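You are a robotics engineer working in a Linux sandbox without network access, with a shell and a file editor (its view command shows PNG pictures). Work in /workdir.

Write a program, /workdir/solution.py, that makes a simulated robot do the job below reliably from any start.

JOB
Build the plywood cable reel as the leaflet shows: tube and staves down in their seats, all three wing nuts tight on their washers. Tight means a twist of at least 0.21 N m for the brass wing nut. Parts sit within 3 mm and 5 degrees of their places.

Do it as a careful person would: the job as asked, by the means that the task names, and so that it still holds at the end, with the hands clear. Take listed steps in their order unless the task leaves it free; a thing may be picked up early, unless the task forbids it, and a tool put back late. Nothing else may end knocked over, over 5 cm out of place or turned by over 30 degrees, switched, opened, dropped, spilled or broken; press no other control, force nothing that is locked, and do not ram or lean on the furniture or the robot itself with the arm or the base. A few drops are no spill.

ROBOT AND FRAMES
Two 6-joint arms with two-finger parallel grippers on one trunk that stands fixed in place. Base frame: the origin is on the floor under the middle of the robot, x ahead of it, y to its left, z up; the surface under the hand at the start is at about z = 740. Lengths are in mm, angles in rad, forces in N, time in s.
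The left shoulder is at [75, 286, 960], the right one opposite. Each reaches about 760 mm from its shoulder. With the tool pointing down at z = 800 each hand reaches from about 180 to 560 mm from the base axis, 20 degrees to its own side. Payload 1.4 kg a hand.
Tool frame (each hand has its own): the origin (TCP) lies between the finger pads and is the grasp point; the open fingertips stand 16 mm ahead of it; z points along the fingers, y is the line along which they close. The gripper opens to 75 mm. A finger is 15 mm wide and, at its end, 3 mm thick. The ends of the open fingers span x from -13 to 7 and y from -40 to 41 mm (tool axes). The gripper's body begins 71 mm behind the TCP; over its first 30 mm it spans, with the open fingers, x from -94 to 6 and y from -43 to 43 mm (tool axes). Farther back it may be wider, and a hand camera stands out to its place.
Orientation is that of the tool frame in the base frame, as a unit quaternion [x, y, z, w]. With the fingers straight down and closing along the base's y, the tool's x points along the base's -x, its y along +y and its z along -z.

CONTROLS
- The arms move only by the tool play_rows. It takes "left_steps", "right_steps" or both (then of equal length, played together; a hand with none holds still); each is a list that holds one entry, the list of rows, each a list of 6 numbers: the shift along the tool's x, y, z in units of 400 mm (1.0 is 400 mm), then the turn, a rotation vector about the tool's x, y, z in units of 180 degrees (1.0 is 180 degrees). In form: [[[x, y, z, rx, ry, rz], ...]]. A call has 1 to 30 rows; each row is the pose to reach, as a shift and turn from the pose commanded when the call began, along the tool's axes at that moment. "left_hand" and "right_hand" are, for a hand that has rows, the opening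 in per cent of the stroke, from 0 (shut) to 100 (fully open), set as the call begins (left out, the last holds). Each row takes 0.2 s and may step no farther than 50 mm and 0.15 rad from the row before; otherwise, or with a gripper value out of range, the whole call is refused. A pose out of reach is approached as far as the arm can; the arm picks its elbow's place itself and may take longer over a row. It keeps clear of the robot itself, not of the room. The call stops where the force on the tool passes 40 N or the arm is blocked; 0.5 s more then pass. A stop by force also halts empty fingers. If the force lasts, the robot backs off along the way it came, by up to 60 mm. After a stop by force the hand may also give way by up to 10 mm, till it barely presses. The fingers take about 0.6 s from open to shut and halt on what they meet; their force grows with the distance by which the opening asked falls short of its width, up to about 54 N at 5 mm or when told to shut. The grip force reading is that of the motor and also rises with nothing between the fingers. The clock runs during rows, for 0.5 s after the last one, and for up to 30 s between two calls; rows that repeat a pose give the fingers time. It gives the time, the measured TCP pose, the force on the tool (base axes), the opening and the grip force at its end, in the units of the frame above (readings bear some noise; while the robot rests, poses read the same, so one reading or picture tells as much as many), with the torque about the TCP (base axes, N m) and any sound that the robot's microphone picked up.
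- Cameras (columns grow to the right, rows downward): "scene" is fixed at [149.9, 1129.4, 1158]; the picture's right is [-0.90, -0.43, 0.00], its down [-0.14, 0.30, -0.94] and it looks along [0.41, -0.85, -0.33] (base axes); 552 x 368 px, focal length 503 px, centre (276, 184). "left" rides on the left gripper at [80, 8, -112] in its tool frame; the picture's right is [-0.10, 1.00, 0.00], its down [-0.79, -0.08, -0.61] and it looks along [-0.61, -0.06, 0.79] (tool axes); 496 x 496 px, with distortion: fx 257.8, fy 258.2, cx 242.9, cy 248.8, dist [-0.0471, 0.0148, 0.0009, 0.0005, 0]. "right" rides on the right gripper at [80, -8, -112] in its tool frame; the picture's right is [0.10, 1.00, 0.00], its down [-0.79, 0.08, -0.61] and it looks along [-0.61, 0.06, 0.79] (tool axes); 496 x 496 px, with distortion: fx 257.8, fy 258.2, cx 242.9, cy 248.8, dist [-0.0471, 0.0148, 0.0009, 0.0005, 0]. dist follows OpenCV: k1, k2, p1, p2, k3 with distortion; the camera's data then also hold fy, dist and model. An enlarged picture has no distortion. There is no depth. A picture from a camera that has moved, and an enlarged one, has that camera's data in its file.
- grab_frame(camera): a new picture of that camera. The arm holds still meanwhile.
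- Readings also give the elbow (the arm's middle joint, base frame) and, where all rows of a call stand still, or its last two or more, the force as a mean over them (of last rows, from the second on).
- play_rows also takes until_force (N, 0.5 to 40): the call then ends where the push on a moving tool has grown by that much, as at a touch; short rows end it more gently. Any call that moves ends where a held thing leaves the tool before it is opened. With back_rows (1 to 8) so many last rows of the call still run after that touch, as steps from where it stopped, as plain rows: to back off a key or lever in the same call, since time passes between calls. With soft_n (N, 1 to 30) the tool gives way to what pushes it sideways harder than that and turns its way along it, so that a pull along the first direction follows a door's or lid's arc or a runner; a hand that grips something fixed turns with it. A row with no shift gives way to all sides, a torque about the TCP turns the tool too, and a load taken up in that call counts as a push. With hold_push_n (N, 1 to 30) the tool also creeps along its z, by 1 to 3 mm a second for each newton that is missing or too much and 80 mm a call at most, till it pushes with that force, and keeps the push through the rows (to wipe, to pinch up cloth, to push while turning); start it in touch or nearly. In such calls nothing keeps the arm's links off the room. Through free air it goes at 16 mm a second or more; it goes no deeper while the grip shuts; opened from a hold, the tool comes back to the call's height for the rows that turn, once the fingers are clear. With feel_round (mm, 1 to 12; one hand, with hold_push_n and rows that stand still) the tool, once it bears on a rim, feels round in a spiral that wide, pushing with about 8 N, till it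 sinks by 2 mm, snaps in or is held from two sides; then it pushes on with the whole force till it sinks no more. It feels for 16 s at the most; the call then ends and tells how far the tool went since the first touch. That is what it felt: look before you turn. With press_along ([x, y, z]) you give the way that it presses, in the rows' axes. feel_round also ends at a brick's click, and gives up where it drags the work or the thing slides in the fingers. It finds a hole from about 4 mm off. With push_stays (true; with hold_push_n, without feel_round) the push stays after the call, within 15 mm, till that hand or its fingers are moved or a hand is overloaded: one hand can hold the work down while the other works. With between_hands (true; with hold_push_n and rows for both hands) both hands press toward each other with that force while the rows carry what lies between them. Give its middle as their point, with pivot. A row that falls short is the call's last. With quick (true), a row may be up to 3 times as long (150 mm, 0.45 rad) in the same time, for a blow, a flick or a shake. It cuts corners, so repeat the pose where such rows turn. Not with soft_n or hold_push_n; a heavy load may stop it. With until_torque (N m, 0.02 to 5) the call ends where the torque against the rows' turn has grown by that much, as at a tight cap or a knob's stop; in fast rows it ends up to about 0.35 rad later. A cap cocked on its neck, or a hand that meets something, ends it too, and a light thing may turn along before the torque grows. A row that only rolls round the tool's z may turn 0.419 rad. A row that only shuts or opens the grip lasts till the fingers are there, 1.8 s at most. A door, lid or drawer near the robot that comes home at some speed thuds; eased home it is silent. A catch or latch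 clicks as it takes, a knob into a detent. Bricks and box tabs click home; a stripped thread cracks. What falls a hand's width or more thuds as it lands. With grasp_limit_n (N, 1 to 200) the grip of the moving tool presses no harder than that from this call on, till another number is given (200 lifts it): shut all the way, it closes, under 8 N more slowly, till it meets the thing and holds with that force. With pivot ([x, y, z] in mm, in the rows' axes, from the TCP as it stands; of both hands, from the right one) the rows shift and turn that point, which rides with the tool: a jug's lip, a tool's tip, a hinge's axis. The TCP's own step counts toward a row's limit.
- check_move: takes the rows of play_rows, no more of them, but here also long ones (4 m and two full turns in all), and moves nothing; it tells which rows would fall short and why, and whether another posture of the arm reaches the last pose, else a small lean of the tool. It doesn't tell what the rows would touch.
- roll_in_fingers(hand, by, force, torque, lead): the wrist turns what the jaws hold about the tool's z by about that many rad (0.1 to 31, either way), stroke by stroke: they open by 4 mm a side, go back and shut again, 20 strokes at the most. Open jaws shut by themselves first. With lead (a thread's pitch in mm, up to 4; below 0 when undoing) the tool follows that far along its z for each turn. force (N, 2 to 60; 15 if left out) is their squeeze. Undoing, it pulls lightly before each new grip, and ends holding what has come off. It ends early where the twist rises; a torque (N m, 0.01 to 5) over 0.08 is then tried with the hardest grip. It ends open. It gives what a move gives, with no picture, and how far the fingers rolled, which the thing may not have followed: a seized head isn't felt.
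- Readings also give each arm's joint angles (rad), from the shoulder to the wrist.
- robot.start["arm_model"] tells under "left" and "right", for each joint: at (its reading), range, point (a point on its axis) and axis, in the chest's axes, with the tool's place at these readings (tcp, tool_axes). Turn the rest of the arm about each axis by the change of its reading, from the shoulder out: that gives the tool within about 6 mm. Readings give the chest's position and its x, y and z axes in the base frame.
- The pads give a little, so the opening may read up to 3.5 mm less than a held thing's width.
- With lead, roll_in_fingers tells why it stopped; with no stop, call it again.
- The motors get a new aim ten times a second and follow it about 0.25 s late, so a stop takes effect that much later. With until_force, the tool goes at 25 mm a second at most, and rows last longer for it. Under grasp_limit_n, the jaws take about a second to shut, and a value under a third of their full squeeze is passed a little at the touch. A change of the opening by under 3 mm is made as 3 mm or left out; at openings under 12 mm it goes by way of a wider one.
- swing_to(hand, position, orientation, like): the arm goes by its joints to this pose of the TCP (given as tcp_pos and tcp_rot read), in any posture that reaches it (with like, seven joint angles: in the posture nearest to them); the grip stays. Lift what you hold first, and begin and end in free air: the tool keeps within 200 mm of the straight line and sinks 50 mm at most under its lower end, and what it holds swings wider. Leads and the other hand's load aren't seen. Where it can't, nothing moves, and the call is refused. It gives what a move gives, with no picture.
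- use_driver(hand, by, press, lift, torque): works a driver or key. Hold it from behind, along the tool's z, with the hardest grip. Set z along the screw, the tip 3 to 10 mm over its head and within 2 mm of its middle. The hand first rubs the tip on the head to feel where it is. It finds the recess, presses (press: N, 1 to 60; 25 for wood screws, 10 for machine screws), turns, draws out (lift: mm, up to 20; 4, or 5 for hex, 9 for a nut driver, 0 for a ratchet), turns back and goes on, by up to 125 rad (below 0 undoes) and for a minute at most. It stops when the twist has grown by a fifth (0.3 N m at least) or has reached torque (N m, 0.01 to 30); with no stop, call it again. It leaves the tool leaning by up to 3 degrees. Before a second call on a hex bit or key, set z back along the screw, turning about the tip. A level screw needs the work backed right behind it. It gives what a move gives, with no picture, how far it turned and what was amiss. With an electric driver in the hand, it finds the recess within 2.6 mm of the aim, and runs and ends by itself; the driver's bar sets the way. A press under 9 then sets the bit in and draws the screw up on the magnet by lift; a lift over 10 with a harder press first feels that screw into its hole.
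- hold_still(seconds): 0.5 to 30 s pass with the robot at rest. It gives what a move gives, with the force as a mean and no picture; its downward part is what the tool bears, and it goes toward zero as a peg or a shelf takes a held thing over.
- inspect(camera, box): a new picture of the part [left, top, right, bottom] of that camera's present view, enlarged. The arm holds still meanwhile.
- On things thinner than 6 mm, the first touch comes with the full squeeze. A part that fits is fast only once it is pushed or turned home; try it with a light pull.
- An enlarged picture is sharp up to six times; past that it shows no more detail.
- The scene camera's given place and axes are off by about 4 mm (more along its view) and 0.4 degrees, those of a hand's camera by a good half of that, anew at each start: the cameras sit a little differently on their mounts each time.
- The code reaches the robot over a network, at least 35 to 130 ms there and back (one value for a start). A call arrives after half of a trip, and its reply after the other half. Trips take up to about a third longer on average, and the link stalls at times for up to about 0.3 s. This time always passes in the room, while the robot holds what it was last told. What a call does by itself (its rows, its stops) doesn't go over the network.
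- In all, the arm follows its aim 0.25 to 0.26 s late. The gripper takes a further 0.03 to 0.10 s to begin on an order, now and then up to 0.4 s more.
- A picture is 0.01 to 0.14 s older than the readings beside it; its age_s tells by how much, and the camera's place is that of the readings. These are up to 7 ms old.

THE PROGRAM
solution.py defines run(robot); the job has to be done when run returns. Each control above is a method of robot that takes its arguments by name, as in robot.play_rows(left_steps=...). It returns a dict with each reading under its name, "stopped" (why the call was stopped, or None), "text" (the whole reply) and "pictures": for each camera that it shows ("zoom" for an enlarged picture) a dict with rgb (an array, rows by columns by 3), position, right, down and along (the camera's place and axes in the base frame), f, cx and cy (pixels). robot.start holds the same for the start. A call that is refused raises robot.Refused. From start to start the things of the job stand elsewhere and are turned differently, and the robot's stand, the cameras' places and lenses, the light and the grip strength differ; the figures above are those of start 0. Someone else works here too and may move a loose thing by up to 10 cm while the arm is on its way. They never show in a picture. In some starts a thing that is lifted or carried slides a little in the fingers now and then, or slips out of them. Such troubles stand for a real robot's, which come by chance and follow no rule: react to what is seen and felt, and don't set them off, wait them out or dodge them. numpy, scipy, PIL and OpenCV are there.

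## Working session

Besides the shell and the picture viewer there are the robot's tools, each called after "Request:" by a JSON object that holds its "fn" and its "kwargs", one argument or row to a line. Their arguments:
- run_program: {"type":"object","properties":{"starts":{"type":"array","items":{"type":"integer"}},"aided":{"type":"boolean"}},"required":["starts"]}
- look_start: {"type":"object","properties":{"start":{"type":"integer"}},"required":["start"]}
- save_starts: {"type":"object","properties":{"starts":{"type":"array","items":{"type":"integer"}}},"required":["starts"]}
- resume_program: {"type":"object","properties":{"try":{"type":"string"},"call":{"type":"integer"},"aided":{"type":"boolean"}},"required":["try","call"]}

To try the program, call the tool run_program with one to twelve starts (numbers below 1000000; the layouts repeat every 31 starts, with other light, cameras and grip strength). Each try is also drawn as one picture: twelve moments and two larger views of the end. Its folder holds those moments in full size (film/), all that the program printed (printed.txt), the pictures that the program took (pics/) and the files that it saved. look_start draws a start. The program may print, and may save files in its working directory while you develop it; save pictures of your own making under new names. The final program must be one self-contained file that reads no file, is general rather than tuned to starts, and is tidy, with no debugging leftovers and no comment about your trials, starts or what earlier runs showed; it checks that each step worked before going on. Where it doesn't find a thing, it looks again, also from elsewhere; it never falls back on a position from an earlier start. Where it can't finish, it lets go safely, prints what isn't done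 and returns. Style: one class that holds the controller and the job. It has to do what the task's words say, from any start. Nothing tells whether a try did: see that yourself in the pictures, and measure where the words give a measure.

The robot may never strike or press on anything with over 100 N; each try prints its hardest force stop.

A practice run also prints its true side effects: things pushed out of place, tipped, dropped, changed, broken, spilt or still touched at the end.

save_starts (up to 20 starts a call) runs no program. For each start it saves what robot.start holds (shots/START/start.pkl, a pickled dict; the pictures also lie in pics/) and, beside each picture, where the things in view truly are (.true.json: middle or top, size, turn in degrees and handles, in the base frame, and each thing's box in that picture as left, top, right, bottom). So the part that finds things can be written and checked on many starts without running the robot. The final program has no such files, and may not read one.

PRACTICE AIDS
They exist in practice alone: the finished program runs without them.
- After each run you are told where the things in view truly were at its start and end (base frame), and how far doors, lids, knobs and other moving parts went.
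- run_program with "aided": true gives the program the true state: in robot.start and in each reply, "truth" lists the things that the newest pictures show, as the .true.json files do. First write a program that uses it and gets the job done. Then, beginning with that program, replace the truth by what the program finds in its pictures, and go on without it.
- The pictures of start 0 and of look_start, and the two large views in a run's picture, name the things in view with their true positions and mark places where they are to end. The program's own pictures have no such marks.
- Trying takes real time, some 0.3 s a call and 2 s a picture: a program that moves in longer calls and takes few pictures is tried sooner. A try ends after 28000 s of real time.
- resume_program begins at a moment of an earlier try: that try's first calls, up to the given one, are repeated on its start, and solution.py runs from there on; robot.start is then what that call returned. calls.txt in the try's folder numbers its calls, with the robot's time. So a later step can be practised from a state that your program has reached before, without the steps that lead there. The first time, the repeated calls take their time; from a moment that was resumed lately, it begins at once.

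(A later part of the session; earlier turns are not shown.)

```bash
cd /workdir && cat src/g_plan.py
```

```text
    # ------------------------------------------------------------ planning

    def arm_balls(self, hand, true, opening):
        """Balls (x, y, z, radius) in the room that cover the arm, for each of many true joint positions."""
        base = self.nodes[hand + " base"].pose
        frames = [base @ frame for frame in arm_frames(true)]
        gripper = gripper_balls(hand, round(opening))
        places = [carry(frames[6], gripper[:, :3])] + [spot(frames[i], np.array(at))[:, None] for i, at, _ in ARM_BALLS]
        radii = np.r_[gripper[:, 3], [radius for _, _, radius in ARM_BALLS]]
        return np.dstack([np.concatenate(places, 1), np.tile(radii, (len(true), 1))])

    def gaps(self, hand, q, opening, ignore=(), held=None, both_arms=False):
        """The least gap between the arm and each obstacle (rows), for each of many joint readings (columns)."""
        true = self.true_joints(hand, q)
        tools = self.nodes[hand + " base"].pose @ arm_frames(true)[6]
        balls = self.arm_balls(hand, true, opening)
        places, radii = balls[..., :3], balls[..., 3]
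        radii = radii + 0.04 * np.clip(norm(places - spot(tools, FINGERTIP * UP)[:, None]) - 15, 0, 300)
        outer = np.r_[np.ones(balls.shape[1] - len(ARM_BALLS)), [link > 2 for link, _, _ in ARM_BALLS]] > 0
        guarded = (places[..., 2] < GUARD_HEIGHT) & (np.abs(places[..., 1]) < 260)
        guarded[:, -len(ARM_BALLS) - CAMERA_BALLS:-len(ARM_BALLS)] = False
        gaps = [(places[..., 0] - radii - np.where(guarded, GUARD_FRONT, PLATFORM_FRONT))[:, outer].min(1)]
        if held is not None:
            outline = self.things[held].shape.outline
            points = carry(tools @ self.nodes[held].pose, outline[::len(outline) // 150 + 1])
            places, radii = np.concatenate([places, points], 1), np.c_[radii, np.zeros(points.shape[:2])]
            gaps.append(points[..., 0].min(1) - PLATFORM_FRONT)
        cells, heights = map_cells(places), places[..., 2] - TABLE
        rest = np.maximum(self.off_rest[cells], heights - REST_HEIGHT * ("top" not in ignore))
        fields = [heights, rest, self.off_back[cells] + 10]
        names = [name for name in self.others(held) if not {name, self.nodes[name].parent} & {hand, *ignore}]
        bounds = np.array([np.r_[self.centre(name), self.things[name].shape.radius] for name in names]).reshape(-1, 4)
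        if both_arms:
            other, arm = OTHER[hand], self.arms[OTHER[hand]]
            balls = self.arm_balls(other, self.true_joints(other, arm.q)[None], arm.opening)[0]
            bounds = np.vstack([bounds, balls[-len(ARM_BALLS) - 1:] + [0, 0, 0, 10],
                                np.r_[spot(self.pose(other), np.array([-30, 0, -45])), 92]])
        rough = cdist(bounds[:, :3], places.reshape(-1, 3)).reshape(-1, *radii.shape) - radii
        nearest = rough.min(2) - bounds[:, 3:]
        for i, name in enumerate(names):
            if nearest[i].min() < 45:
                near, field = rough[i] < bounds[i, 3] + 45, np.full(radii.shape, 45.0)
                field[near] = self.things[name].shape.distance(carry(invert(self.pose(name)), places[near])) - radii[near]
                nearest[i] = field.min(1)
        return np.vstack([gaps, [(field - radii).min(1) for field in fields], nearest])

    def route(self, hand, goal, opening):
        """Rows of joint readings that lead through free air to the goal."""
        arm = self.arms[hand]
        ends = np.array([arm.q, goal])

        def room(q):
            return self.gaps(hand, q, opening, held=arm.held, both_arms=True).min(0)

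        def length(a, b):
            return norm((a - b) * JOINT_LEVERS)

        least = np.minimum(0.6 * room(ends), room(ends) - 1.5)

        def too_close(q):
            return room(q) < np.minimum(gap, (least + 0.12 * length(q[:, None], ends)).min(1))

        lifts = np.array([[0, -1, 0, 1, 0, 0], [0, -1, 1, 0, 0, 0], [0, -1, 0.5, 0.5, 0, 0], [0, -0.5, -0.5, 1, 0, 0]])
        detours = (np.array([0.1, 0.22, 0.4, 0.7])[:, None, None] * lifts).reshape(-1, 6)
        rises = arm_joints(shift(z=[40, 80, 130, 180])[:, None] @ arm_frames(ends)[6]).reshape(-1, 6)
        vias = usual = np.vstack([rises[np.isfinite(rises).all(1)], *(np.linspace(*ends, 4)[:, None] + detours)])
        for gap in TRANSIT_GAP * np.array([1, 0.85, 0.7, 0.5, 0.3]):
            vias = np.clip(vias, LOWEST + 0.06, HIGHEST - 0.06)
            nodes = np.vstack([ends, vias[~too_close(vias)]])
            costs, checked = length(nodes[:, None], nodes) + 30, set()
            while True:
                distances, before = dijkstra(costs, indices=0, return_predecessors=True)
                if np.isinf(distances[1]) or len(checked) > 200:
                    break
                chain = [1]
                while chain[0]:
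                    chain.insert(0, before[chain[0]])
                legs = [leg for leg in zip(chain, chain[1:]) if leg not in checked]
                if not legs:
                    return self.paced(nodes[chain])
                for a, b in legs:
                    checked.add((a, b))
                    if too_close(np.linspace(nodes[a], nodes[b], int(length(nodes[a], nodes[b]) / 14) + 4)[1:-1]).any():
                        costs[a, b] = costs[b, a] = np.inf
                        costs[:, [node for node in (a, b) if node > 1]] += 25
                        break
            vias = np.vstack([usual, usual + self.rng.normal(size=usual.shape) * [0.3, 0.2, 0.2, 0.3, 0.3, 0.3]])
        raise Trouble(f"no free way for the {hand} arm")

    def approach(self, name, pose, grasp):
        """Poses of the tool on the way to a grasp of the thing at a pose."""
        tool = pose @ grasp
        back = pose[..., :3, 2] if self.things[name].kind == "top" else unit(UP - tool[..., :3, 2])
        return [shift(*(back * distance).T) @ tool for distance in (HOVER, 0.4 * HOVER, 0)]

    def entry(self, name, seat):
        """The poses through which a part goes into its seat."""
        steps = SEATINGS[self.things[name].kind].entry
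        return [seat @ shift(out, 0, up) for out, up in steps]

    def path_cost(self, hand, tools, opening, ignore=()):
        """What it costs to pass through each of many series of tool poses: near obstacles or near the joints' ends."""
        q = self.solve(hand, tools)
        slack = joint_slack(q).min(1)
        costs, fine = np.full(len(tools), np.inf), slack > 0.035
        if fine.any():
            gaps = self.gaps(hand, q[fine].reshape(-1, 6), opening, ignore).reshape(-1, fine.sum(), tools.shape[1]).min(2)
            crowding = 3 * (np.clip(1 - gaps / 10, 0, 2) ** 2).sum(0)
            costs[fine] = np.where(gaps.min(0) > -1.2, crowding + strain(q[fine]).max(1), np.inf)
        return costs

    def room_at(self, places, name):
        """How far level places are from the table's edges, the rest, the way kept for the reel and other things."""
        cells = map_cells(places)
        rooms = [self.inland[cells], self.off_rest[cells]]
        for other in self.others(name):
            if self.nodes[other].parent is None:
                outline = carry(self.pose(other), self.things[other].shape.outline)[:, :2]
                planes = ConvexHull(outline).equations
                rooms.append((places[..., :2] @ planes[:, :2].T + planes[:, 2]).max(-1))
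        if self.kept is not None:
            rooms.append(segment_distance(places[..., :2], *self.kept) - SWEEP)
        return np.min(rooms, 0)

    def spots(self, name):
        """Where a thing may be set down: the poses as released, the poses it then comes to, and their costs."""
        thing = self.things[name]
        shape, yaws = thing.shape, turn("z", HEADINGS[::2] + self.rng.uniform(0, PI / 6))
        rest = shape.rests[0]
        if thing.kind == "nut":
            rest = max(shape.rests, key=lambda rest: rest[2, :3] @ self.pose(name)[2, :3])
        rest = shift(*-spot(rest, shape.centre)[:2]) @ rest
        places = np.c_[self.rng.uniform((250, -480), (580, 520), (900, 2)), np.full(900, TABLE)]
        room = self.room_at(places, name) - norm(carry(rest, shape.outline)[:, :2]).max()
        if shape.radius < 30:
            station = self.centre("reel")[:2] if self.kept is None else self.kept[1]
            room = np.minimum(room, norm(places[:, :2] - station) - 200)
        fees = 3 * np.clip(1 - room / 70, 0, 1) + norm(places - self.centre(name)) / 300
        chosen = []
        for i in np.argsort(fees):
            if room[i] > 14 and len(chosen) < 45 and all(norm(places[i] - places[j]) > 45 for j in chosen):
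                chosen.append(i)
        gets = (shift(*places[chosen].T)[:, None] @ yaws @ rest).reshape(-1, 4, 4)
        puts, fees = shift(z=RIB * (thing.kind == "washer")) @ gets, np.repeat(fees[chosen], len(yaws))
        if thing.kind == "nut" and self.things["top"].seat is not None:
            places = polar(100.0, (THIRDS[:, None] + [0.6, 1.05, 1.5]).ravel())
            upright = self.pose("top") @ (shift(*places.T)[:, None] @ turn("z", HEADINGS)).reshape(-1, 4, 4)
            for tilt in (0.0, 0.2, 0.32, 0.45):
                tilted = upright @ shift(7) @ turn("y", tilt) @ shift(-7)
                puts, gets = np.vstack([puts, tilted]), np.vstack([gets, upright])
                fees = np.r_[fees, np.full(len(upright), 8 * tilt)]
        return puts, gets, fees

    def plan(self, name, seats):
        """The first move of the cheapest chain of picks and puts that brings a thing to one of the seats.

        Without seats, any free spot will do. Gives the hand, the grasp, the pose to bring it to, and whether that ends it.
        """
        thing, holder = self.things[name], self.nodes[name].parent
        grasps, hands = list(thing.shape.grasps), list(SIDE)
        if holder in SIDE:
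            pose = shift(*thing.grasp.floor * 2 * thing.grasp.up) @ invert(self.nodes[name].pose)
            grasps.append(SimpleNamespace(**{**vars(thing.grasp), "pose": pose}))
        puts, gets, fees = self.spots(name)
        staging = 0 if seats is None else len(puts)
        if seats is not None:
            puts, fees = np.vstack([puts, seats]), np.r_[fees, np.zeros(len(seats))]
        gets = np.vstack([self.pose(name)[None], gets[:staging]])
        poses, ups, floors, finals, costs = (np.array([getattr(grasp, key) for grasp in grasps])
                                             for key in ("pose", "up", "floor", "final", "cost"))
        rough = np.array([grasp.width is None for grasp in grasps])
        get_costs, put_costs = (np.array([self.reach_cost(hand, nodes[:, None] @ poses) for hand in hands])
                                for nodes in (gets, puts))
        if thing.kind == "nut" and seats is not None:
            put_costs[:, staging:] += [self.reach_cost(hand, self.stroke(seats)[-1][:, None] @ poses) for hand in hands]
        get_costs[:, floors & (gets[:, 2, :3] @ ups.T < 0.97)] = np.inf
        put_costs[:, rough & (puts[:, 2, :3] @ ups.T < 0.99)] = np.inf
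        if seats is not None:
            put_costs[:, staging:, ~finals] = np.inf
        np.add.at(costs, thing.failed, 4.0)
        get_checked, put_checked = np.zeros(get_costs.shape, bool), np.zeros(put_costs.shape, bool)
        if holder in SIDE:
            get_costs[:, 0], get_costs[..., -1], get_checked[:, 0] = np.inf, np.inf, True
            get_costs[hands.index(holder), 0, -1] = 0

        openings = np.array([grasp.opening for grasp in grasps])

        def check(table, checked, totals, places, first_seat):
            """Puts the full cost in the place of the quick guess, for the moves that lie on the cheapest chains."""
            totals = np.where(checked, np.inf, totals).ravel()
            picks = np.argpartition(totals, 50)[:50]
            h, node, g = np.unravel_index(picks[np.isfinite(totals[picks])], table.shape)
            sorts = np.c_[h, openings[g], node >= first_seat]
            for side, opening, seated in np.unique(sorts, axis=0):
                batch = (sorts == [side, opening, seated]).all(1)
                table[h[batch], node[batch], g[batch]] = self.move_cost(
                    hands[int(side)], name, places[node[batch]], poses[g[batch]], opening, seated)
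            checked[h, node, g] = True

        for _ in range(250):
            values = fees + np.where(np.arange(len(puts)) < staging, np.inf, 0.0)
            reached = np.r_[0, np.full(staging, np.inf)]
            for _ in range(4):
                onward = put_costs + values[:, None]
                totals = get_costs + costs + onward.min(1)[:, None]
                values[:staging] = fees[:staging] + totals[:, 1:].min((0, 2)) + REGRASP_COST
                holding = ((reached[:, None] + get_costs).min(1) + costs)[:, None]
                reached[1:] = fees[:staging] + (holding + put_costs[:, :staging]).min((0, 2)) + REGRASP_COST
            if np.isinf(totals[:, 0].min()):
                break
            chain, node = [], 0
            while not chain or chain[-1][3] < staging and len(chain) < 5:
                h, g = np.unravel_index(totals[:, node].argmin(), totals[:, node].shape)
                chain.append((h, g, node, onward[h, :, g].argmin()))
                node = chain[-1][3] + 1
            if all(get_checked[h, node, g] and put_checked[h, target, g] for h, g, node, target in chain):
                h, g, _, target = chain[0]
                self.chain = [(hands[h], g, round(totals[h, node, g], 1), puts[target][:3, 3].round()) for h, g, node, target in chain]
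                return SimpleNamespace(hand=hands[h], grasp=grasps[g], index=g, place=puts[target], last=target >= staging,
                                       result=gets[target + 1] if target < staging else puts[target])
            check(get_costs, get_checked, reached[:, None] + totals, gets, np.inf)
            check(put_costs, put_checked, holding + onward, puts, np.inf if seats is None else staging)
        thing.lost = holder not in SIDE
        raise Trouble(f"no way to move the {name}")

    def reach_cost(self, hand, tools):
        """A quick guess of what it costs to hold the tool at each of many poses."""
        true = arm_joints(invert(self.nodes[hand + " base"].pose) @ tools)
        q = true - self.arms[hand].errors[0]
        return np.where(joint_slack(q) > 0.02, strain(q), np.inf)

    def move_cost(self, hand, name, pose, grasps, opening, seated):
        """What it costs to come to a thing at a pose, or to its seat, with each of some grasps and to leave it again."""
        entry = self.entry(name, pose) if seated else [pose]
        tools = np.stack([step @ grasps for step in entry[:-1]] + self.approach(name, entry[-1], grasps), 1)
        costs = self.path_cost(hand, tools, opening, [name]) + self.own_cost(name, grasps, opening)
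        if seated and self.things[name].kind in ("tube", "stave"):
            costs += 40 * np.maximum(np.arccos(-tools[:, -1, 2, 2].clip(-1, 1)) - 0.5, 0) ** 2
        if self.things[name].kind == "washer":
            costs += self.path_cost(hand, tools[:, -1:], 22, [name])
        if seated and self.things[name].kind == "nut":
            costs += self.path_cost(hand, np.stack([step @ grasps for step in self.stroke(pose)], 1), opening, [name])
        return costs

    def own_cost(self, name, grasps, opening):
        """Infinite where the open gripper would touch the thing that it is to grasp."""
        balls = gripper_balls("left", round(opening))
        gaps = self.things[name].shape.distance(carry(grasps, balls[:, :3])) - balls[:, 3]
        return np.where(gaps.min(1) > -1.2, 0.0, np.inf)

    def stroke(self, seat):
        """The poses of a nut during its first half turn onto the thread."""
        return [seat @ shift(z=8) @ turn("z", -angle) for angle in np.linspace(0, PI, 6)]
```

```bash
cd /workdir && cat src/h_handle.py
```

```text
    # ------------------------------------------------------------ handling

    def touch_down(self, hand, goal, allowed, via=()):
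        """Lowers the tool onto a pose at which it, or what it holds, meets a surface."""
        self.glide(hand, [*via, self.poised(hand, goal)])
        self.settle(hand, goal, allowed, tries=5)
        self.lower(hand, (self.pose(hand) - goal)[2, 3] + 7)

    def withdraw(self, hand):
        """Leaves a tight place by the way that led into it."""
        arm = self.arms[hand]
        way, arm.way_out = arm.way_out, []
        if way and joint_slack(self.solve(hand, np.array(way))).min() > -0.02:
            self.glide(hand, way, free=False)
        elif way:
            self.lower(hand, min(-5, (self.pose(hand) - way[-1])[2, 3]))

    def grasp(self, hand, name, grasp):
        """Shuts the jaws on a thing. Gives False, without touching it, where it turns out to lie otherwise than planned."""
        arm, thing, planned = self.arms[hand], self.things[name], self.pose(name)
        self.travel(hand, self.approach(name, planned, grasp.pose)[0], grasp.opening)
        if self.look(hand, [name])[name] is False:
            thing.lost = True
            raise Trouble(f"the {name} is not where it was")
        change = untwist(invert(planned @ grasp.pose) @ self.pose(name) @ grasp.pose)
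        if norm(change[:3]) > 12 or norm(change[3:]) > 0.2:
            return False
        hover, near, goal = self.approach(name, self.pose(name), grasp.pose)
        arm.way_out, arm.clear = [near, hover], grasp.opening
        if thing.kind == "top":
            self.glide(hand, [near])
            self.look(hand, [name])
            near, goal = self.approach(name, self.pose(name), grasp.pose)[1:]
            self.glide(hand, [goal], step=4)
            self.settle(hand, goal, (1.5, 1.5, 0.04, 0.04), FINGERTIP * UP)
        elif grasp.floor:
            self.touch_down(hand, goal, (1.2, None, 0.02, 0.04), [near])
        else:
            self.glide(hand, [near, goal])
            self.settle(hand, goal, (1.5, 4, 0.03, 0.04), tries=4)
        if thing.kind != "top" and self.look(hand, [name])[name] is False and grasp.width is not None:
            print(f"the {name} can't be made out between the jaws")
        self.set_jaws(hand, grasp.shut, NUT_GRIP if thing.kind == "nut" else FULL_GRIP)
        thing.grasp, thing.hand = grasp, hand
        if not self.holds(hand, grasp):
            self.set_jaws(hand, grasp.opening)
            raise Trouble(f"the jaws missed the {name}")
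        return True

    def holds(self, hand, grasp):
        opening = self.arms[hand].opening
        return opening > 1.5 if grasp.width is None else -5 < opening - grasp.width < 5

    def pick(self, move, name):
        hand, grasp, thing = move.hand, move.grasp, self.things[name]
        thing.failed.append(move.index)
        if self.grasp(hand, name, grasp):
            self.reparent(name, hand)
            self.arms[hand].held = name
            self.loosen(name, self.finger_spread(name, 1.5 if thing.kind == "top" else 0.5, 1.2, 0.025, 0.04))
            self.withdraw(hand)
            self.check_hold(hand)
        thing.failed.pop()

    def check_hold(self, hand):
        """Makes sure that the hand still has its thing, and sees how it sits in the fingers."""
        name = self.arms[hand].held
        grasp = self.things[name].grasp
        if not self.holds(hand, grasp):
            raise Trouble(f"the {name} has left the fingers")
        if grasp.width is not None and self.look(hand, [name])[name] is False:
            self.loosen(name, 6 * self.slack(name))
            if self.look(hand, [name])[name] is False:
                print(f"the {name} doesn't look right in the fingers")

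    def let_go(self, hand, parent=None):
        """Opens the jaws on a thing that is borne by something else now, and withdraws."""
        arm = self.arms[hand]
        name, grasp = arm.held, invert(self.nodes[arm.held].pose)
        self.reparent(name, parent)
        arm.held = None
        arm.way_out = self.approach(name, self.pose(name), grasp)[1::-1]
        self.release(hand, self.things[name].grasp.opening)
        self.withdraw(hand)

    def put(self, move, name):
        """Sets the held thing down on a free spot."""
        hand, thing = move.hand, self.things[name]
        self.travel(hand, self.approach(name, move.place, invert(self.nodes[name].pose))[0])
        self.check_hold(hand)
        hover, near, goal = self.approach(name, move.place, invert(self.nodes[name].pose))
        self.arms[hand].way_out = [near, hover]
        self.touch_down(hand, goal, (3, None, 0.025, 0.06), [near])
        result = shift(*(self.pose(name) - move.place)[:2, 3]) @ move.result
        self.let_go(hand)
        self.anchor(name, None, result, self.room_spread(name, result, 2, 0.7, 0.01, 2 / thing.shape.radius))
        thing.lost = thing.grasp.width is None

    def search(self, near):
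        """Pictures a place from more and more sides, and then the whole table. Yields the pictures and how far they reach."""
        offsets = {hand: near[:2] - self.nodes[hand + " base"].pose[:2, 3] for hand in SIDE if not self.arms[hand].held}
        hands = sorted(offsets, key=lambda hand: norm(offsets[hand]))
        views = [self.shoot(hand) for hand in SIDE if hand not in hands]
        for hand, side in [(hands[0], 0.2), (hands[0], -0.2), (hands[-1], 0.0)]:
            distance, heading = norm(offsets[hand]), np.arctan2(offsets[hand][1], offsets[hand][0]) + side
            radius = np.clip(distance - 110, 240, 440)
            tool = pointing(polar(radius, heading, 25), heading, (radius - 240) / 450, 2 * side)
            self.travel(hand, self.nodes[hand + " base"].pose @ tool, 75)
            views.append(self.shoot(hand))
            if side <= 0:
                yield views, 140
        for hand in SIDE:
            self.park(hand)
        yield views + self.survey_pictures(), np.inf

    def locate(self, name, hidden=()):
        """Searches for a thing that is not where it was. Some other things may be left out of account."""
        near = self.centre(name)
        self.things[name].lost = True
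        for views, reach in self.search(near):
            for other in hidden:
                self.things[other].lost = True
            found = self.find(views, name, self.stances(name), near[:2], reach, 0.65 if reach < np.inf else 0.55)
            for other in hidden:
                self.things[other].lost = False
            if found:
                return
        raise Trouble(f"the {name} is nowhere to be seen")

    def locate_reel(self):
        """Searches for the reel by the flange that shows, and keeps all that is mounted on it in place."""
        before, cover = self.pose("reel"), self.pose(self.cover())
        self.register("flange", cover, np.ones(6))
        self.locate("flange", [name for name in self.others(None) if self.rides(name, "reel")])
        poses = self.pose("flange") @ turn("z", THIRDS) @ invert(cover) @ before
        del self.things["flange"]
        pose = standing(self.shapes["reel"], poses[(poses[:, :2, 0] @ before[:2, 0]).argmax()], shift(z=PLY), TABLE)
        self.anchor("reel", None, pose, self.room_spread("reel", pose, 2, 0.5, 0.002, 0.02))

    def rides(self, name, carrier):
        return name == carrier or name in self.nodes and self.rides(self.nodes[name].parent, carrier)

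    def recover(self):
        """After trouble: notes what has left the fingers, and gets the hands out of tight places."""
        for hand, arm in self.arms.items():
            if arm.held and not self.holds(hand, self.things[arm.held].grasp):
                name, arm.held = arm.held, None
                self.reparent(name, None)
                self.things[name].lost = True
            try:
                if arm.way_out and not arm.held:
                    self.release(hand, arm.clear)
                self.withdraw(hand)
            except Trouble as trouble:
                print(trouble)

    def bring(self, name, to_seat=True):
        """Brings a part to its seat, or just out of the reel's way, by as many picks and puts as that takes."""
        troubles = 0
        for _ in range(24):
            try:
                if self.things[name].lost:
                    self.locate(name)
                if self.done(name):
                    return
                if self.things[name].seat is not None:
                    (self.tighten if kind_of(name) == "nut" else self.check_seat)(self.things[name].hand, name)
                    continue
                move = self.plan(name, self.seats(name) if to_seat else None)
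                if self.nodes[name].parent != move.hand:
                    self.pick(move, name)
                elif move.last and to_seat:
                    self.mount(move, name)
                else:
                    self.put(move, name)
                    if move.last and not self.things[name].lost:
                        return
            except Trouble as trouble:
                print(trouble)
                troubles += 1
                self.recover()
                if troubles > 7:
                    break
        raise Trouble(f"the {name} could not be brought to its place")

    # ------------------------------------------------------------ mounting

    def cover(self):
        """The flange that shows from above."""
        return "reel" if self.things["top"].seat is None else "top"

    def sight(self, hand, name, guide, seat, whole=False, aside=False):
        """Observes the held part together with what it is to go onto; aside, from the scene camera too."""
        shape = self.things[name].shape
        foot = shape.outline[shape.outline[:, 2] < shape.low[2] + 25]
        points = np.vstack([carry(self.pose(name), foot), carry(self.pose(guide) @ seat, foot)])
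        if whole:
            points = np.vstack([points, carry(self.pose("reel"), self.shapes["reel"].outline)])
        names = [other for other in self.others(name) if self.nodes[other].parent == "reel"
                 and (whole or self.things[other].kind in ("rod", "hub", "top"))]
        names = [self.cover()] + [other for other in names if other != self.cover()] + [name]
        seen = self.look(hand, names, points)
        if seen[name] is False:
            self.check_hold(hand)
        if aside and seen[self.cover()] is not False:
            self.look("scene", names, points)
        return seen

    def aim(self, hand, name, guide, seat, miss):
        """Poises the held part over the point where it meets its guide. Gives the point of the tool that it leads with."""
        seating, shape = SEATINGS[self.things[name].kind], self.things[name].shape
        level, tilt, yaw = seating.aim
        for count in range(3):
            self.sight(hand, name, guide, seat, aside=count < 2)
            goal = self.pose(guide) @ seat @ shift(*miss[:2], seating.guide) @ turn("z", miss[2]) @ invert(self.nodes[name].pose)
            focus = spot(self.nodes[name].pose, np.r_[shape.centre[:2], shape.low[2]])
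            loose = 1 + 0.25 * count
            if not self.settle(hand, goal, (level * loose, None, tilt * loose, yaw * loose), focus, 5):
                break
        return focus

    def height_over(self, name, guide, seat):
        shape = self.things[name].shape
        return (spot(self.pose(name), shape.centre) - spot(self.pose(guide) @ seat, shape.centre))[2]

    def mount(self, move, name):
        """Puts the held part into its seat and lets go of it; a nut is started on its thread."""
        hand, thing, arm = move.hand, self.things[name], self.arms[move.hand]
        seating, guide = SEATINGS[thing.kind], "reel"
        if thing.kind in ("washer", "nut"):
            guide = min((f"rod {k}" for k in range(3)), key=lambda rod: norm((self.pose(rod) - move.place)[:2, 3]))
        seat = invert(self.pose(guide)) @ move.place

        def entry():
            return [pose @ invert(self.nodes[name].pose) for pose in self.entry(name, self.pose(guide) @ seat)]

        self.travel(hand, entry()[0])
        self.check_hold(hand)
        if self.sight(hand, name, guide, seat, whole=True)[self.cover()] is False:
            self.locate_reel()
            raise Trouble("the reel was not where it had been")
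        arm.way_out = entry()[1::-1]
        meeting = self.pose(guide) @ seat @ shift(z=seating.guide) @ invert(self.nodes[name].pose)
        self.glide(hand, [entry()[1], self.poised(hand, meeting)])
        for attempt in range(8):
            focus = self.aim(hand, name, guide, seat, self.rng.normal(size=3) * [0.7, 0.7, 0.008] * (attempt > 1))
            self.lower(hand, self.height_over(name, guide, seat) - seating.guide + (6 if thing.kind == "nut" else 11), focus)
            sunk = seating.guide - self.height_over(name, guide, seat)
            if sunk < 4.5 and thing.kind != "nut":
                self.loosen(name, self.finger_spread(name, 0.3, 0.1, 0.01, 0.02))
                self.sight(hand, name, guide, seat, aside=True)
                self.note_step(name, "touched", sunk)
                sunk = seating.guide - self.height_over(name, guide, seat)
            self.note_step(name, "lowered", sunk)
            if sunk > 2.5 if thing.kind != "nut" else sunk > 1 and self.start_thread(hand, name, guide, focus):
                break
            self.lower(hand, -POISE - max(0, sunk), focus)
        else:
            raise Trouble(f"the {name} doesn't go in")
        if thing.kind != "nut":
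            self.glide(hand, [entry()[-1]], step=3, free=False, press=3 + 9.81 * thing.shape.mass, focus=focus)
            self.note_step(name, "pressed", self.height_over(name, guide, seat))
        thing.seat = invert(self.pose("reel")) @ self.pose(guide) @ seat
        if thing.kind == "nut":
            self.reparent(name, guide)
            arm.held = None
        else:
            self.let_go(hand, "reel")

    def check_seat(self, hand, name):
        """Looks whether a part is down in its seat; if not, it counts as loose again."""
        thing = self.things[name]
        self.anchor(name, "reel", thing.seat, self.room_spread(name, thing.seat, 0.8, 1.5, 0.012, 0.012))
        doubt = self.room_spread(name, self.pose(name), 3, 4, 0.05, 0.04)
        frame = "reel" if name == "top" else self.cover()
        seen = False
        for points in (carry(self.pose(frame), self.things[frame].shape.outline), None):
            view = self.shoot(hand, self.surroundings(name) if points is None else points)
            for other in self.others(name):
                if other == frame or self.things[other].kind in ("rod", "hub") and self.nodes[other].parent == "reel":
                    self.observe(view, other, self.slack(other))
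            seen = self.observe(view, name, doubt) or seen
        moves = carry(self.nodes[name].pose, thing.shape.outline) - carry(thing.seat, thing.shape.outline)
        self.note_step(name, "seated", seen, untwist(invert(thing.seat) @ self.nodes[name].pose) * [1, 1, 1, 57, 57, 57], moves[:, 2].max())
        if not seen or moves[:, 2].max() > 2.5 or norm(moves.mean(0)) > 2.8:
            self.reparent(name, None)
            thing.seat, thing.lost = None, not seen
            raise Trouble(f"the {name} is not down in its seat")
        thing.checked = True

    def note_step(self, *what):
        pass
```

```bash
cd /workdir && cat src/i_nuts.py src/j_job.py src/z_dev.py
```

```text
    # ------------------------------------------------------------ wing nuts

    def swing(self, hand, rod, height, angles, grasp):
        """The joint readings at which the tool holds a nut on a rod, at a height over the rod's tip and at some angles."""
        return self.solve(hand, self.pose(rod) @ shift(z=height) @ turn("z", angles) @ grasp)

    def nut_state(self, name, rod):
        """The height of a nut over a rod's tip, and its angle."""
        pose = invert(self.pose(rod)) @ self.pose(name)
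        return pose[2, 3], np.arctan2(pose[1, 0], pose[0, 0])

    def start_thread(self, hand, name, rod, focus):
        """Turns the held nut on the rod's tip with a light push. Gives whether it has sunk onto the thread."""
        grasp, (height, start) = invert(self.nodes[name].pose), self.nut_state(name, rod)
        path = self.swing(hand, rod, height, start - np.linspace(0, PI, 13), grasp)
        for _ in range(2):
            self.play({hand: path}, free=False, press=4, focus=focus)
            self.look(hand, ["hub", name], carry(self.pose(rod), polar(35, HEADINGS)))
            self.note_step(name, "started", self.nut_state(name, rod)[0])
            if self.nut_state(name, rod)[0] < -3.8:
                return True
            self.play({hand: path[::-1]}, free=False, press=4, focus=focus)
        return False

    def stroke_range(self, hand, rod, grasp):
        """The angles between which the hand can turn a nut on a rod."""
        angles = np.arange(0, 4 * PI, 0.03)
        runs = ndimage.label(joint_slack(self.swing(hand, rod, -8, angles, grasp)) > 0.04)[0]
        angles = angles[runs == np.bincount(runs, minlength=2)[1:].argmax() + 1]
        if len(angles) < 80:
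            raise Trouble(f"the hand can't turn a nut on the {rod}")
        return max(angles[0], (angles[0] + angles[-1] - PI) / 2), angles[-1]

    def watch_nut(self, hand, name, turned):
        """Sees where a nut has got to after it was turned by some angle."""
        rod = self.nodes[name].parent
        height, angle = self.nut_state(name, rod)
        pose = shift(z=max(NUT_HOME, height - turned * PITCH / (2 * PI))) @ turn("z", angle - turned)
        self.anchor(name, rod, pose, [0.15, 0.15, 0.4, 0.006, 0.006, 0.25])
        near = [other for other in self.others(name) if self.things[other].kind == "washer"]
        return self.look(hand, ["top", "hub", *near, name], carry(self.pose(rod), polar(45, HEADINGS)))[name]

    def wrist_twist(self, hand):
        """The torque with which the wrist turns what it holds clockwise, less the wrist's own friction."""
        arm = self.arms[hand]
        lag, friction = (STIFFNESS[5] * (command - arm.q)[5] for command in (arm.command, self.lead(hand, arm.q, 1.0)))
        return (lag + arm.torque[2]) / 2 - friction

    def tighten(self, hand, name):
        """Runs a nut down its rod by half turns, then in short steps until the twist is well above what is asked."""
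        arm, thing, rod = self.arms[hand], self.things[name], self.nodes[name].parent
        grasp = shift(z=2.5) @ thing.shape.grasps[0].pose
        low, high = self.stroke_range(hand, rod, grasp)
        height, angle = self.nut_state(name, rod)
        tool = invert(self.pose(rod)) @ self.pose(hand) @ invert(grasp)
        now, turned, unseen = high + wrap(np.arctan2(tool[1, 0], tool[0, 0]) - high + PI / 2) - PI / 2, 0.0, 0

        def swing_to(goal, **options):
            angles = np.linspace(now, goal, int(abs(goal - now) / 0.4) + 2)
            self.play({hand: self.swing(hand, rod, height, angles[1:], grasp)}, **options)
            tool = self.pose(rod) @ shift(z=height) @ turn("z", goal) @ grasp
            arm.way_out, arm.clear = [shift(z=25) @ tool, shift(z=HOVER) @ tool], WING_CLEARANCE
            return goal

        def square(angle):
            return min(high, high + 0.7 - (high + 0.7 - angle) % PI)

        if norm(tool[:3, 3]) > 25:
            now = square(angle)
            tool = self.pose(rod) @ shift(z=height) @ turn("z", now) @ grasp
            self.travel(hand, shift(z=HOVER) @ tool, WING_CLEARANCE)
            self.watch_nut(hand, name, 0.0)
            self.glide(hand, [self.pose(rod) @ shift(z=height + 25) @ turn("z", now) @ grasp])
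        for _ in range(26):
            self.set_jaws(hand, WING_CLEARANCE)
            now = swing_to(square(angle - turned), quick=True)
            unseen = 0 if self.watch_nut(hand, name, turned) else unseen + 1
            if unseen > 1:
                thing.seat, thing.lost = None, True
                raise Trouble(f"the {name} is not on its rod")
            height, angle = self.nut_state(name, rod)
            if abs(square(angle) - now) > 0.25:
                now = swing_to(square(angle), quick=True)
            self.set_jaws(hand, 0, NUT_GRIP)
            start, twists = now, [0.0]
            if height > NUT_HOME + 1.6 * PITCH:
                now = swing_to(low, free=False, quick=True, press=3.0 * (height > -5.5))
            while now > low + 0.01 and twists[-1] < TIGHT:
                now = swing_to(max(low, now - np.clip((TIGHT + 0.06 - twists[-1]) / NUT_STIFFNESS, 0.15, 0.8)), free=False)
                twists.append(self.wrist_twist(hand))
            turned = start - now
            self.note_step(name, "stroke", height, angle, turned, twists[1:])
            if twists[-1] >= TIGHT:
                self.release(hand, WING_CLEARANCE)
                self.withdraw(hand)
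                self.watch_nut(hand, name, turned)
                if self.nut_state(name, rod)[0] > NUT_HOME + 1.2:
                    raise Trouble(f"the {name} binds above its washer")
                thing.checked = True
                return
        raise Trouble(f"the {name} doesn't come tight")

    # ------------------------------------------------------------ the job

    def survey_pictures(self):
        """Pictures of the whole table, from the empty hands high above it and from the scene camera."""
        views, hands = [], [hand for hand in SIDE if not self.arms[hand].held]
        for stations in zip(*(SURVEY_STATIONS[hand] for hand in hands)):
            paths = {}
            for hand, (heading, radius, height, lean, roll) in zip(hands, stations):
                goal = arm_joints(pointing(polar(radius, heading, height - 960), heading, lean, roll))
                paths[hand] = self.paced(np.array([self.arms[hand].q, goal]), 30, 15)
            self.play(paths, opening=75)
            views += [self.shoot(hand) for hand in hands]
        return views + [self.shoot("scene")]

    def stances(self, name):
        """The ways in which a thing may lie: its rest, the height of its floor, and how loose its tilt is."""
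        kind = kind_of(name)
        rests = self.shapes[kind].rests
        if kind == "top":
            return [(rests[0], TABLE, 0.12)]
        if kind == "flange":
            return [(rests[0], self.pose(self.cover())[2, 3] - PLY, 0.004)]
        if kind in ("washer", "nut"):
            floors = [TABLE + 2, TABLE + 10] + [self.pose("top")[2, 3] + 1] * (self.things["top"].seat is not None)
            return [(EYE, TABLE + BOARD + RIB, 0.01)] * (kind == "washer") + [(rest, floor, 0.04) for floor in floors for rest in rests]
        return [(rests[0], TABLE, 0.002 if kind == "reel" else 0.004)]

    def survey(self):
        """Finds the parts and maps the table. What stays hidden is searched for again when it is needed."""
        views = self.survey_pictures()
        for name in PARTS:
            if not self.find(views, name, self.stances(name)):
                self.register(name, shift(450, 0, TABLE), np.ones(6))
                self.things[name].lost = True
            if name == "washer 2":
                self.place_board()
        self.map_table(views)
        for k, place in enumerate(ROD_PLACES):
            self.register(f"rod {k}", shift(*place + ROD_TOP * UP), [0.2, 0.2, 0.4, 0.002, 0.002, 0.001], "reel")

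    def seats(self, name):
        """The poses in the room at which a part may be mounted."""
        kind = kind_of(name)
        yaws = {"stave": np.zeros(1), "top": THIRDS, "hub": THIRDS}.get(kind, HEADINGS)
        places = [EYE]
        if kind == "stave":
            places = turn("z", THIRDS + PI / 3)
        elif kind in ("washer", "nut"):
            places = [shift(*self.nodes[f"rod {k}"].pose[:2, 3]) for k in range(3)]
        taken = [thing.seat for thing in self.things.values() if thing.kind == kind and thing.seat is not None]
        seats = np.array([shift(z=SEATINGS[kind].height) @ place @ turn("z", yaw) for place in places for yaw in yaws])
        centre = self.shapes[kind].centre
        return self.pose("reel") @ seats[[all(norm(spot(seat, centre) - spot(other, centre)) > 20 for other in taken)
                                          for seat in seats]]

    def choose_station(self):
        """The nearest free place for the reel at which the left hand can turn a nut on each rod, and what is in the way."""
        here, base = self.centre("reel")[:2], self.nodes["left base"].pose[:2, 3]
        places = np.vstack([here, np.stack(np.meshgrid(np.arange(280, 560, 8.0), np.arange(-60, 460, 8.0)), -1).reshape(-1, 2)])
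        drags, radii = norm(places - here), norm(places - base)
        sweeps = np.where(drags > 0, SWEEP - 20 + np.minimum(drags / 6, 20), 0)
        farthest = norm(places[:, None] - here + carry(self.pose("reel"), ROD_PLACES)[:, :2] - base).max(1)
        costs = drags / 60 + (np.maximum(farthest - FARTHEST_ROD, 0) / 9) ** 2 + (np.maximum(330 - radii, 0) / 20) ** 2
        costs += 2 * (drags > 0) + (np.maximum(140 - self.inland[map_cells(places)], 0) / 15) ** 2 * (drags > 0)
        costs += np.where(self.off_rest[map_cells(places)] < sweeps, 1000, 0)
        blockers = {}
        for name in self.others("reel"):
            if self.nodes[name].parent is None:
                outline = carry(self.pose(name), self.things[name].shape.outline)[:, None, :2]
                overlap = sweeps - segment_distance(outline, here, places).min(0)
                if kind_of(name) in ("board", "washer", "top"):
                    costs += (np.maximum(overlap, 0) / 3) ** 2
                else:
                    blockers[name] = overlap > 0
                    costs += 4 * blockers[name]
        best = costs.argmin()
        return places[best], [name for name, blocks in blockers.items() if blocks[best]]

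    def drag_reel(self, place):
        """Pulls the reel over the table by one of its rods."""
        grasps = self.shapes["reel"].grasps
        poses = np.array([grasp.pose for grasp in grasps])
        start, way = self.pose("reel"), np.r_[place - self.centre("reel")[:2], 0]
        leading = unit((start @ poses - start)[:, :2, 3]) @ unit(way[:2])
        costs = {hand: 4 * (1 - leading) + sum(self.move_cost(hand, "reel", shift(*share * way) @ start, poses, grasps[0].opening, False)
                                               for share in (0, 0.5, 1.1)) for hand in SIDE}
        hand = min(SIDE, key=lambda hand: costs[hand].min())
        if np.isinf(costs[hand].min()):
            raise Trouble("no way to pull the reel")
        grasp = grasps[costs[hand].argmin()]
        if self.grasp(hand, "reel", grasp):
            before = self.pose(hand)
            try:
                self.glide(hand, [shift(*way + 6 * unit(way)) @ before], step=5, free=False, press=1.5)
            finally:
                pose = shift(*(self.pose(hand) - before)[:2, 3]) @ self.pose("reel")
                self.anchor("reel", None, pose, self.room_spread("reel", pose, 3 + norm(way) / 20, 0.5, 0.002, norm(way) / 600))
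                self.arms[hand].way_out = self.approach("reel", self.pose(hand), EYE)[1::-1]
            self.release(hand, grasp.opening)
            self.withdraw(hand)
            self.things["reel"].lost = not self.look(hand, ["reel"])["reel"]

    def station_reel(self):
        """Brings the bottom flange to where the left hand can work all three rods from above."""
        for _ in range(5):
            try:
                if self.things["reel"].lost:
                    self.locate("reel")
                place, blockers = self.choose_station()
                if norm(place - self.centre("reel")[:2]) < 14:
                    return
                self.kept = self.centre("reel")[:2], place
                for name in blockers:
                    self.bring(name, to_seat=False)
                self.drag_reel(place)
            except Trouble as trouble:
                print(trouble)
                self.recover()
            finally:
                self.kept = None

    def shaded(self, name):
        """Whether neither hand could get at a thing once the top flange is on."""
        self.register("top shadow", shift(z=SEATINGS["top"].height), np.full(6, 1e-3), "reel")
        pose, gone = self.pose(name), PARTS[1:]
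        grasps = [grasp for grasp in self.things[name].shape.grasps if pose[2, :3] @ grasp.up > 0.97]
        tools = np.stack(self.approach(name, pose, np.array([grasp.pose for grasp in grasps])), 1)
        cost = min(self.path_cost(hand, tools, grasps[-1].opening, gone).min() for hand in SIDE)
        del self.things["top shadow"]
        return cost > 9

    def clear_shade(self):
        """Moves the nuts that the finished reel would put out of reach."""
        for name in self.others(None):
            if kind_of(name) == "nut" and self.shaded(name):
                try:
                    self.bring(name, to_seat=False)
                except Trouble as trouble:
                    print(trouble)

    def do_step(self, kind):
        """Mounts all parts of a kind, the nearest first. One that gives trouble is tried again after the others."""
        names = sorted((name for name in PARTS if kind_of(name) == kind), key=lambda name: self.centre(name)[0])
        for last_round in (False, True):
            for name in names:
                if not self.done(name):
                    try:
                        self.bring(name)
                    except Trouble as trouble:
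                        if last_round or any(arm.held for arm in self.arms.values()):
                            raise
                        print(trouble)

    def done(self, name):
        return self.things[name].checked

    def finish(self):
        """Sets down what is still in a hand and takes both hands clear."""
        for hand, arm in self.arms.items():
            try:
                self.recover()
                if arm.held:
                    self.bring(arm.held, to_seat=False)
                self.park(hand)
            except Trouble as trouble:
                print(trouble)

    def build(self):
        try:
            for hand in SIDE:
                self.resync(hand)
            self.survey()
            self.station_reel()
            self.clear_shade()
            for kind in SEATINGS:
                self.do_step(kind)
        except Trouble as trouble:
            print(trouble)
        self.finish()
        undone = [name for name in PARTS[1:] if name not in self.things or not self.done(name)]
        print("not done: " + ", ".join(undone) if undone else "the reel is built and its nuts are tight")


def run(robot):
    ReelBuilder(robot).build()


# ================================================================ development harness (not part of the final program)
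import os, pickle, time, json, traceback
np.set_printoptions(precision=2, suppress=True, linewidth=220)
cv2.setNumThreads(1)


_print = print
def print(*a, **k):
    open('steps.txt', 'a').write('!! ' + ' '.join(map(str, a)) + '\n')
    print.count = getattr(print, 'count', 0) + 1
    if print.count < 8 or str(a[0]).startswith(('not done', 'the reel is')): _print(' '.join(map(str, a))[:100])


class Recorder:
    def __init__(self, robot):
        self.real, self.start, self.Refused = robot, robot.start, robot.Refused
        self.log, self.n, self.t, self.truth, self.shots, self.last = [], 0, 0.0, None, 0, robot.start

    def __getattr__(self, name):
        def call(**k):
            self.n += 1
            r = getattr(self.real, name)(**k)
            e = dict(r)
            e['pictures'] = {c: {a: b for a, b in p.items() if a != 'rgb'} for c, p in r.get('pictures', {}).items()}
            self.shots += len(e['pictures'])
            self.log.append((name, k, e))
            self.t = r.get('t', self.t)
            self.truth = r.get('truth', self.truth)
            if 'left_tcp_pos' in r: self.last = r
            if r.get('stopped'): print('   STOP', self.n, r['stopped'])
            if name == 'play_rows':
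                extra = [l for l in r['text'].split('\n') if not l.startswith(('left_', 'right_', 'chest', 't:', 'stops so far')) and 'allow a turn' not in l and l.strip() and l != r.get('stopped')]
                if extra: print('   TEXT', self.n, ' | '.join(extra)[:260])
            return r
        return call


class Dev(ReelBuilder):
    def __init__(self, robot):
        super().__init__(robot)
        self.fits = []

    def say(self, *a):
        open('steps.txt', 'a').write(' '.join(map(str, ['[%d %.0fs]' % (self.robot.n, self.robot.t), *a])) + '\n')

    def recover(self):
        self.say('RECOVER'); super().recover()

    def shoot(self, camera, points=None):
        view = super().shoot(camera, points)
        view.n, view.shot = self.robot.n, self.robot.shots
        return view

    def note_fit(self, view, name, fit):
        self.fits.append(dict(n=view.n, shot=view.shot, name=name, camera=view.camera, quality=fit.quality, surprise=fit.surprise, pose=fit.pose, cam=view.pose,
                              px=project(view, carry(fit.pose, fit.edges[:, 0])).astype(np.float32), good=fit.good, info=getattr(fit, 'information', None),
                              joints=view.joints, load={h: self.load(h) for h in SIDE}))

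    def note_find(self, name, best):
        self.finds = getattr(self, 'finds', []) + [(name, round(best.quality, 2))]

    def note_settle(self, hand, count, error):
        self.errors = getattr(self, 'errors', []) + [(self.robot.n, count, error.copy())]

    def read(self, reply):
        super().read(reply)
        self.robot.log[-1][2]['state'] = {h: (a.command.copy(), a.q.copy(), a.way.copy(), self.load(h)) for h, a in self.arms.items()}

    def note_step(self, *what):
        self.say(*[np.round(w, 2) if not isinstance(w, (str, bool, type(None))) else w for w in what])

    def plan(self, name, seats):
        t0 = time.process_time(); m = super().plan(name, seats)
        self.say('plan', name, ' '.join('%s%d/%.0f' % (c[0][0], c[1], c[2]) for c in self.chain))
        return m

    def settle(self, hand, goal, allowed, focus=np.zeros(3), tries=7):
        n = super().settle(hand, goal, allowed, focus, tries)
        self.settles = getattr(self, 'settles', []) + [(self.robot.n, n)]
        return n

    def bring(self, name, to_seat=True):
        try:
            super().bring(name, to_seat)
        finally:
            self.snapshot(); self.say('END', name, 'done' if self.done(name) else ''); self.dump()

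    def survey(self):
        super().survey(); self.snapshot(); self.say('survey', ' '.join('%s:%.2f' % f for f in self.finds if f[1] < 0.7))

    def station_reel(self):
        super().station_reel(); self.snapshot(); self.say('stationed', self.centre('reel').round())

    def dump(self):
        start = {k: v for k, v in self.robot.start.items()}
        pickle.dump(dict(n0=getattr(self, 'n0', 0), start=start, log=self.robot.log, fits=self.fits, settles=getattr(self, 'settles', []), errors=getattr(self, 'errors', [])), open('log.pkl', 'wb'))

    def snapshot(self, tag=''):
        state = {k: v for k, v in self.__dict__.items() if k not in ('robot', 'shapes', 'fits', 'things', 'errors')}
        state['things'] = {n: SimpleNamespace(**{k: v for k, v in vars(t).items() if k != 'shape'}) for n, t in self.things.items()}
        state['lenses'] = {c: SimpleNamespace(f=v.f, centre=v.centre, size=v.size) for c, v in self.lenses.items()}
        pickle.dump(state, open('snap_%04d.pkl' % self.robot.n, 'wb'))
        if tag: self.say('SNAP', tag)

    @classmethod
    def restore(cls, robot, path):
        self = cls.__new__(cls)
        self.__dict__.update(pickle.load(open(path, 'rb')))
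        self.robot, self.fits = robot, []
        self.shapes = {kind: make() for kind, make in KINDS.items()}
        for t in self.things.values():
            t.shape = self.shapes[t.kind]
            for k, v in dict(hand='left', checked=t.seat is not None, failed=[]).items(): vars(t).setdefault(k, v)
        robot.n = self.n0 = int(path[-8:-4])
        return self
```

```bash
cd /workdir && for s in 1 13; do echo == $s; cut -c1-170 runs/030_start$s/steps.txt; done
```

```text
== 1
[21 17s] survey 
[32 49s] stationed [461. 247. 747.]
[32 49s] plan tube l4/3
[39 60s] plan tube l240/2
[50 74s] tube lowered 5.7
[51 74s] tube pressed -0.56
[55 78s] tube seated True [-0.2   0.16 -0.79  0.07  0.32  0.01] -0.7
[55 78s] END tube done
[55 78s] plan stave 2 l27/11
[62 89s] plan stave 2 l136/11
[73 102s] stave 2 lowered 5.79
[74 103s] stave 2 pressed -1.17
[78 107s] stave 2 seated True [-0.17  0.15 -0.88  0.01  0.05 -0.21] -0.91
[78 107s] END stave 2 done
[78 107s] plan stave 0 r117/12 l116/0
[86 120s] plan stave 0 r136/12 l116/0
[92 132s] plan stave 0 l116/0
[101 148s] plan stave 0 l136/0
[112 160s] stave 0 lowered 6.58
[113 161s] stave 0 pressed -1.88
[117 164s] stave 0 seated True [-0.41  0.37 -0.94  0.06  0.    0.17] -0.88
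[117 164s] END stave 0 done
[117 164s] plan stave 1 r103/15 l4/4
!! no way to move the stave 1
[126 178s] RECOVER
[126 178s] plan stave 1 r136/19 l4/7
[133 193s] plan stave 1 l4/8
[143 211s] plan stave 1 l136/0
[156 223s] stave 1 touched 2.86
[156 223s] stave 1 lowered 1.2
[165 230s] stave 1 lowered 5.07
[166 231s] stave 1 pressed -0.2
[170 235s] stave 1 seated True [-0.21  0.29 -0.38  0.13  0.18  0.04] -0.37
[170 235s] END stave 1 done
[170 235s] plan top l76/2
[179 252s] plan top l120/2
[189 261s] top lowered 10.96
[190 263s] top pressed 4.31
[194 267s] top seated True [ 0.23  0.85 -0.24  0.07  0.07  0.03] -0.01
[194 267s] END top done
[194 267s] plan hub l151/4
[203 280s] plan hub l216/2
[223 300s] hub lowered 11.56
[224 301s] hub pressed -1.24
[228 304s] hub seated True [-0.28 -0.03 -0.8  -0.05  0.13  0.08] -0.64
[228 304s] END hub done
[228 304s] plan washer 1 l141/15
[237 318s] plan washer 1 l168/6
[247 328s] washer 1 lowered 5.37
[248 329s] washer 1 pressed 7.34
[252 333s] washer 1 seated True [-0.09 -0.24  0.08 -0.05 -0.1   0.  ] 0.1
[252 333s] END washer 1 done
[252 333s] plan washer 0 l141/15
[261 347s] plan washer 0 l168/7
[273 358s] washer 0 lowered 6.03
[274 359s] washer 0 pressed 6.95
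[278 363s] washer 0 seated True [-0.48 -0.1  -0.19 -0.13 -0.16  0.  ] -0.14
[278 363s] END washer 0 done
[278 363s] plan washer 2 l141/15
[286 376s] plan washer 2 l168/7
[298 385s] washer 2 touched 1.36
[298 385s] washer 2 lowered 1.88
[306 391s] washer 2 lowered 4.72
[307 392s] washer 2 pressed 8.14
[311 396s] washer 2 seated True [-0.22 -0.15 -0.12 -0.01  0.05 -0.  ] -0.11
[311 396s] END washer 2 done
[311 396s] RECOVER
[312 399s] RECOVER
!! not done: nut 0, nut 1, nut 2
== 13
[21 16s] survey 
[32 54s] stationed [447. 218. 746.]
[32 54s] plan tube l25/4
[39 65s] plan tube l240/4
[52 79s] tube lowered 5.71
[53 80s] tube pressed -0.61
[57 83s] tube seated True [-0.26 -0.15  0.07 -0.2   0.21 -0.01] 0.15
[57 83s] END tube done
[57 83s] plan stave 1 l116/0
[64 94s] plan stave 1 l136/1
[75 107s] stave 1 lowered 6.39
[76 108s] stave 1 pressed -0.74
[80 112s] stave 1 seated True [-0.7   0.54 -0.49  0.08  0.11  0.05] -0.47
[80 112s] END stave 1 done
[80 112s] plan stave 0 r3/10 l11/0
[89 127s] plan stave 0 r136/11 l11/0
[96 142s] plan stave 0 l11/0
[105 161s] plan stave 0 l136/0
[119 174s] stave 0 lowered 6.68
[120 175s] stave 0 pressed -2.1
[124 178s] stave 0 seated True [-0.54 -0.5  -0.56 -0.16  0.22 -0.22] -0.53
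[124 178s] END stave 0 done
[124 178s] plan stave 2 r90/13
[133 194s] plan stave 2 r136/14
[153 216s] stave 2 lowered 5.29
[154 216s] stave 2 pressed -0.59
[158 220s] stave 2 seated True [-0.45  1.15  1.25 -0.17  0.28 -1.08] 1.24
[158 220s] END stave 2 done
[158 220s] plan top l91/2
[168 244s] plan top l120/2
[193 266s] top lowered 10.5
[194 268s] top pressed 6.92
[198 272s] top seated True [-0.87 -1.21  0.58  0.06 -0.42 -0.61] 1.57
[198 272s] END top done
[198 272s] plan hub l157/5
[207 286s] plan hub l216/1
[231 309s] hub touched 1.31
[231 309s] hub lowered 0.71
[255 330s] hub touched 0.65
[255 330s] hub lowered 0.04
[279 352s] hub touched 0.6
[279 352s] hub lowered 0.06
[301 372s] hub lowered 12.05
[302 374s] hub pressed -0.92
[306 377s] hub seated True [ 0.18 -1.15 -0.37 -0.04 -0.12 -0.27] -0.23
[306 377s] END hub done
[306 377s] plan washer 2 l3/16
[316 393s] plan washer 2 l168/4
[328 404s] washer 2 lowered 5.64
[329 406s] washer 2 pressed 6.64
[333 409s] washer 2 seated True [-0.57 -0.2   0.21 -0.21 -0.21  0.  ] 0.27
[333 409s] END washer 2 done
[333 409s] plan washer 1 l3/18
[342 423s] plan washer 1 l168/5
[352 432s] washer 1 lowered 4.69
[353 433s] washer 1 pressed 7.11
[357 437s] washer 1 seated True [-0.04 -0.02  0.5   0.02 -0.08 -0.  ] 0.51
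[357 437s] END washer 1 done
[357 437s] plan washer 0 l3/17
[365 450s] plan washer 0 l168/6
[392 475s] washer 0 touched 1.18
[392 475s] washer 0 lowered 1.66
[416 496s] washer 0 touched 1.11
[416 496s] washer 0 lowered 1.69
[440 518s] washer 0 touched 1.24
[440 518s] washer 0 lowered 1.62
[464 540s] washer 0 touched 0.84
[464 540s] washer 0 lowered 1.65
[488 561s] washer 0 touched 1.01
[488 561s] washer 0 lowered 1.56
[512 583s] washer 0 touched 0.92
[512 583s] washer 0 lowered 1.79
[536 604s] washer 0 touched 1.35
[536 604s] washer 0 lowered 0.47
[560 626s] washer 0 touched 1.02
[560 626s] washer 0 lowered 1.86
!! the washer 0 doesn't go in
[561 627s] RECOVER
[562 629s] plan washer 0 l168/7
[589 653s] washer 0 touched 4.11
[589 653s] washer 0 lowered 3.81
[590 654s] washer 0 pressed 8.18
[594 658s] washer 0 seated True [-0.78 -0.04  0.24 -0.18 -0.23 -0.  ] 0.3
[594 658s] END washer 0 done
[594 658s] RECOVER
[595 662s] RECOVER
!! not done: nut 0, nut 1, nut 2
```

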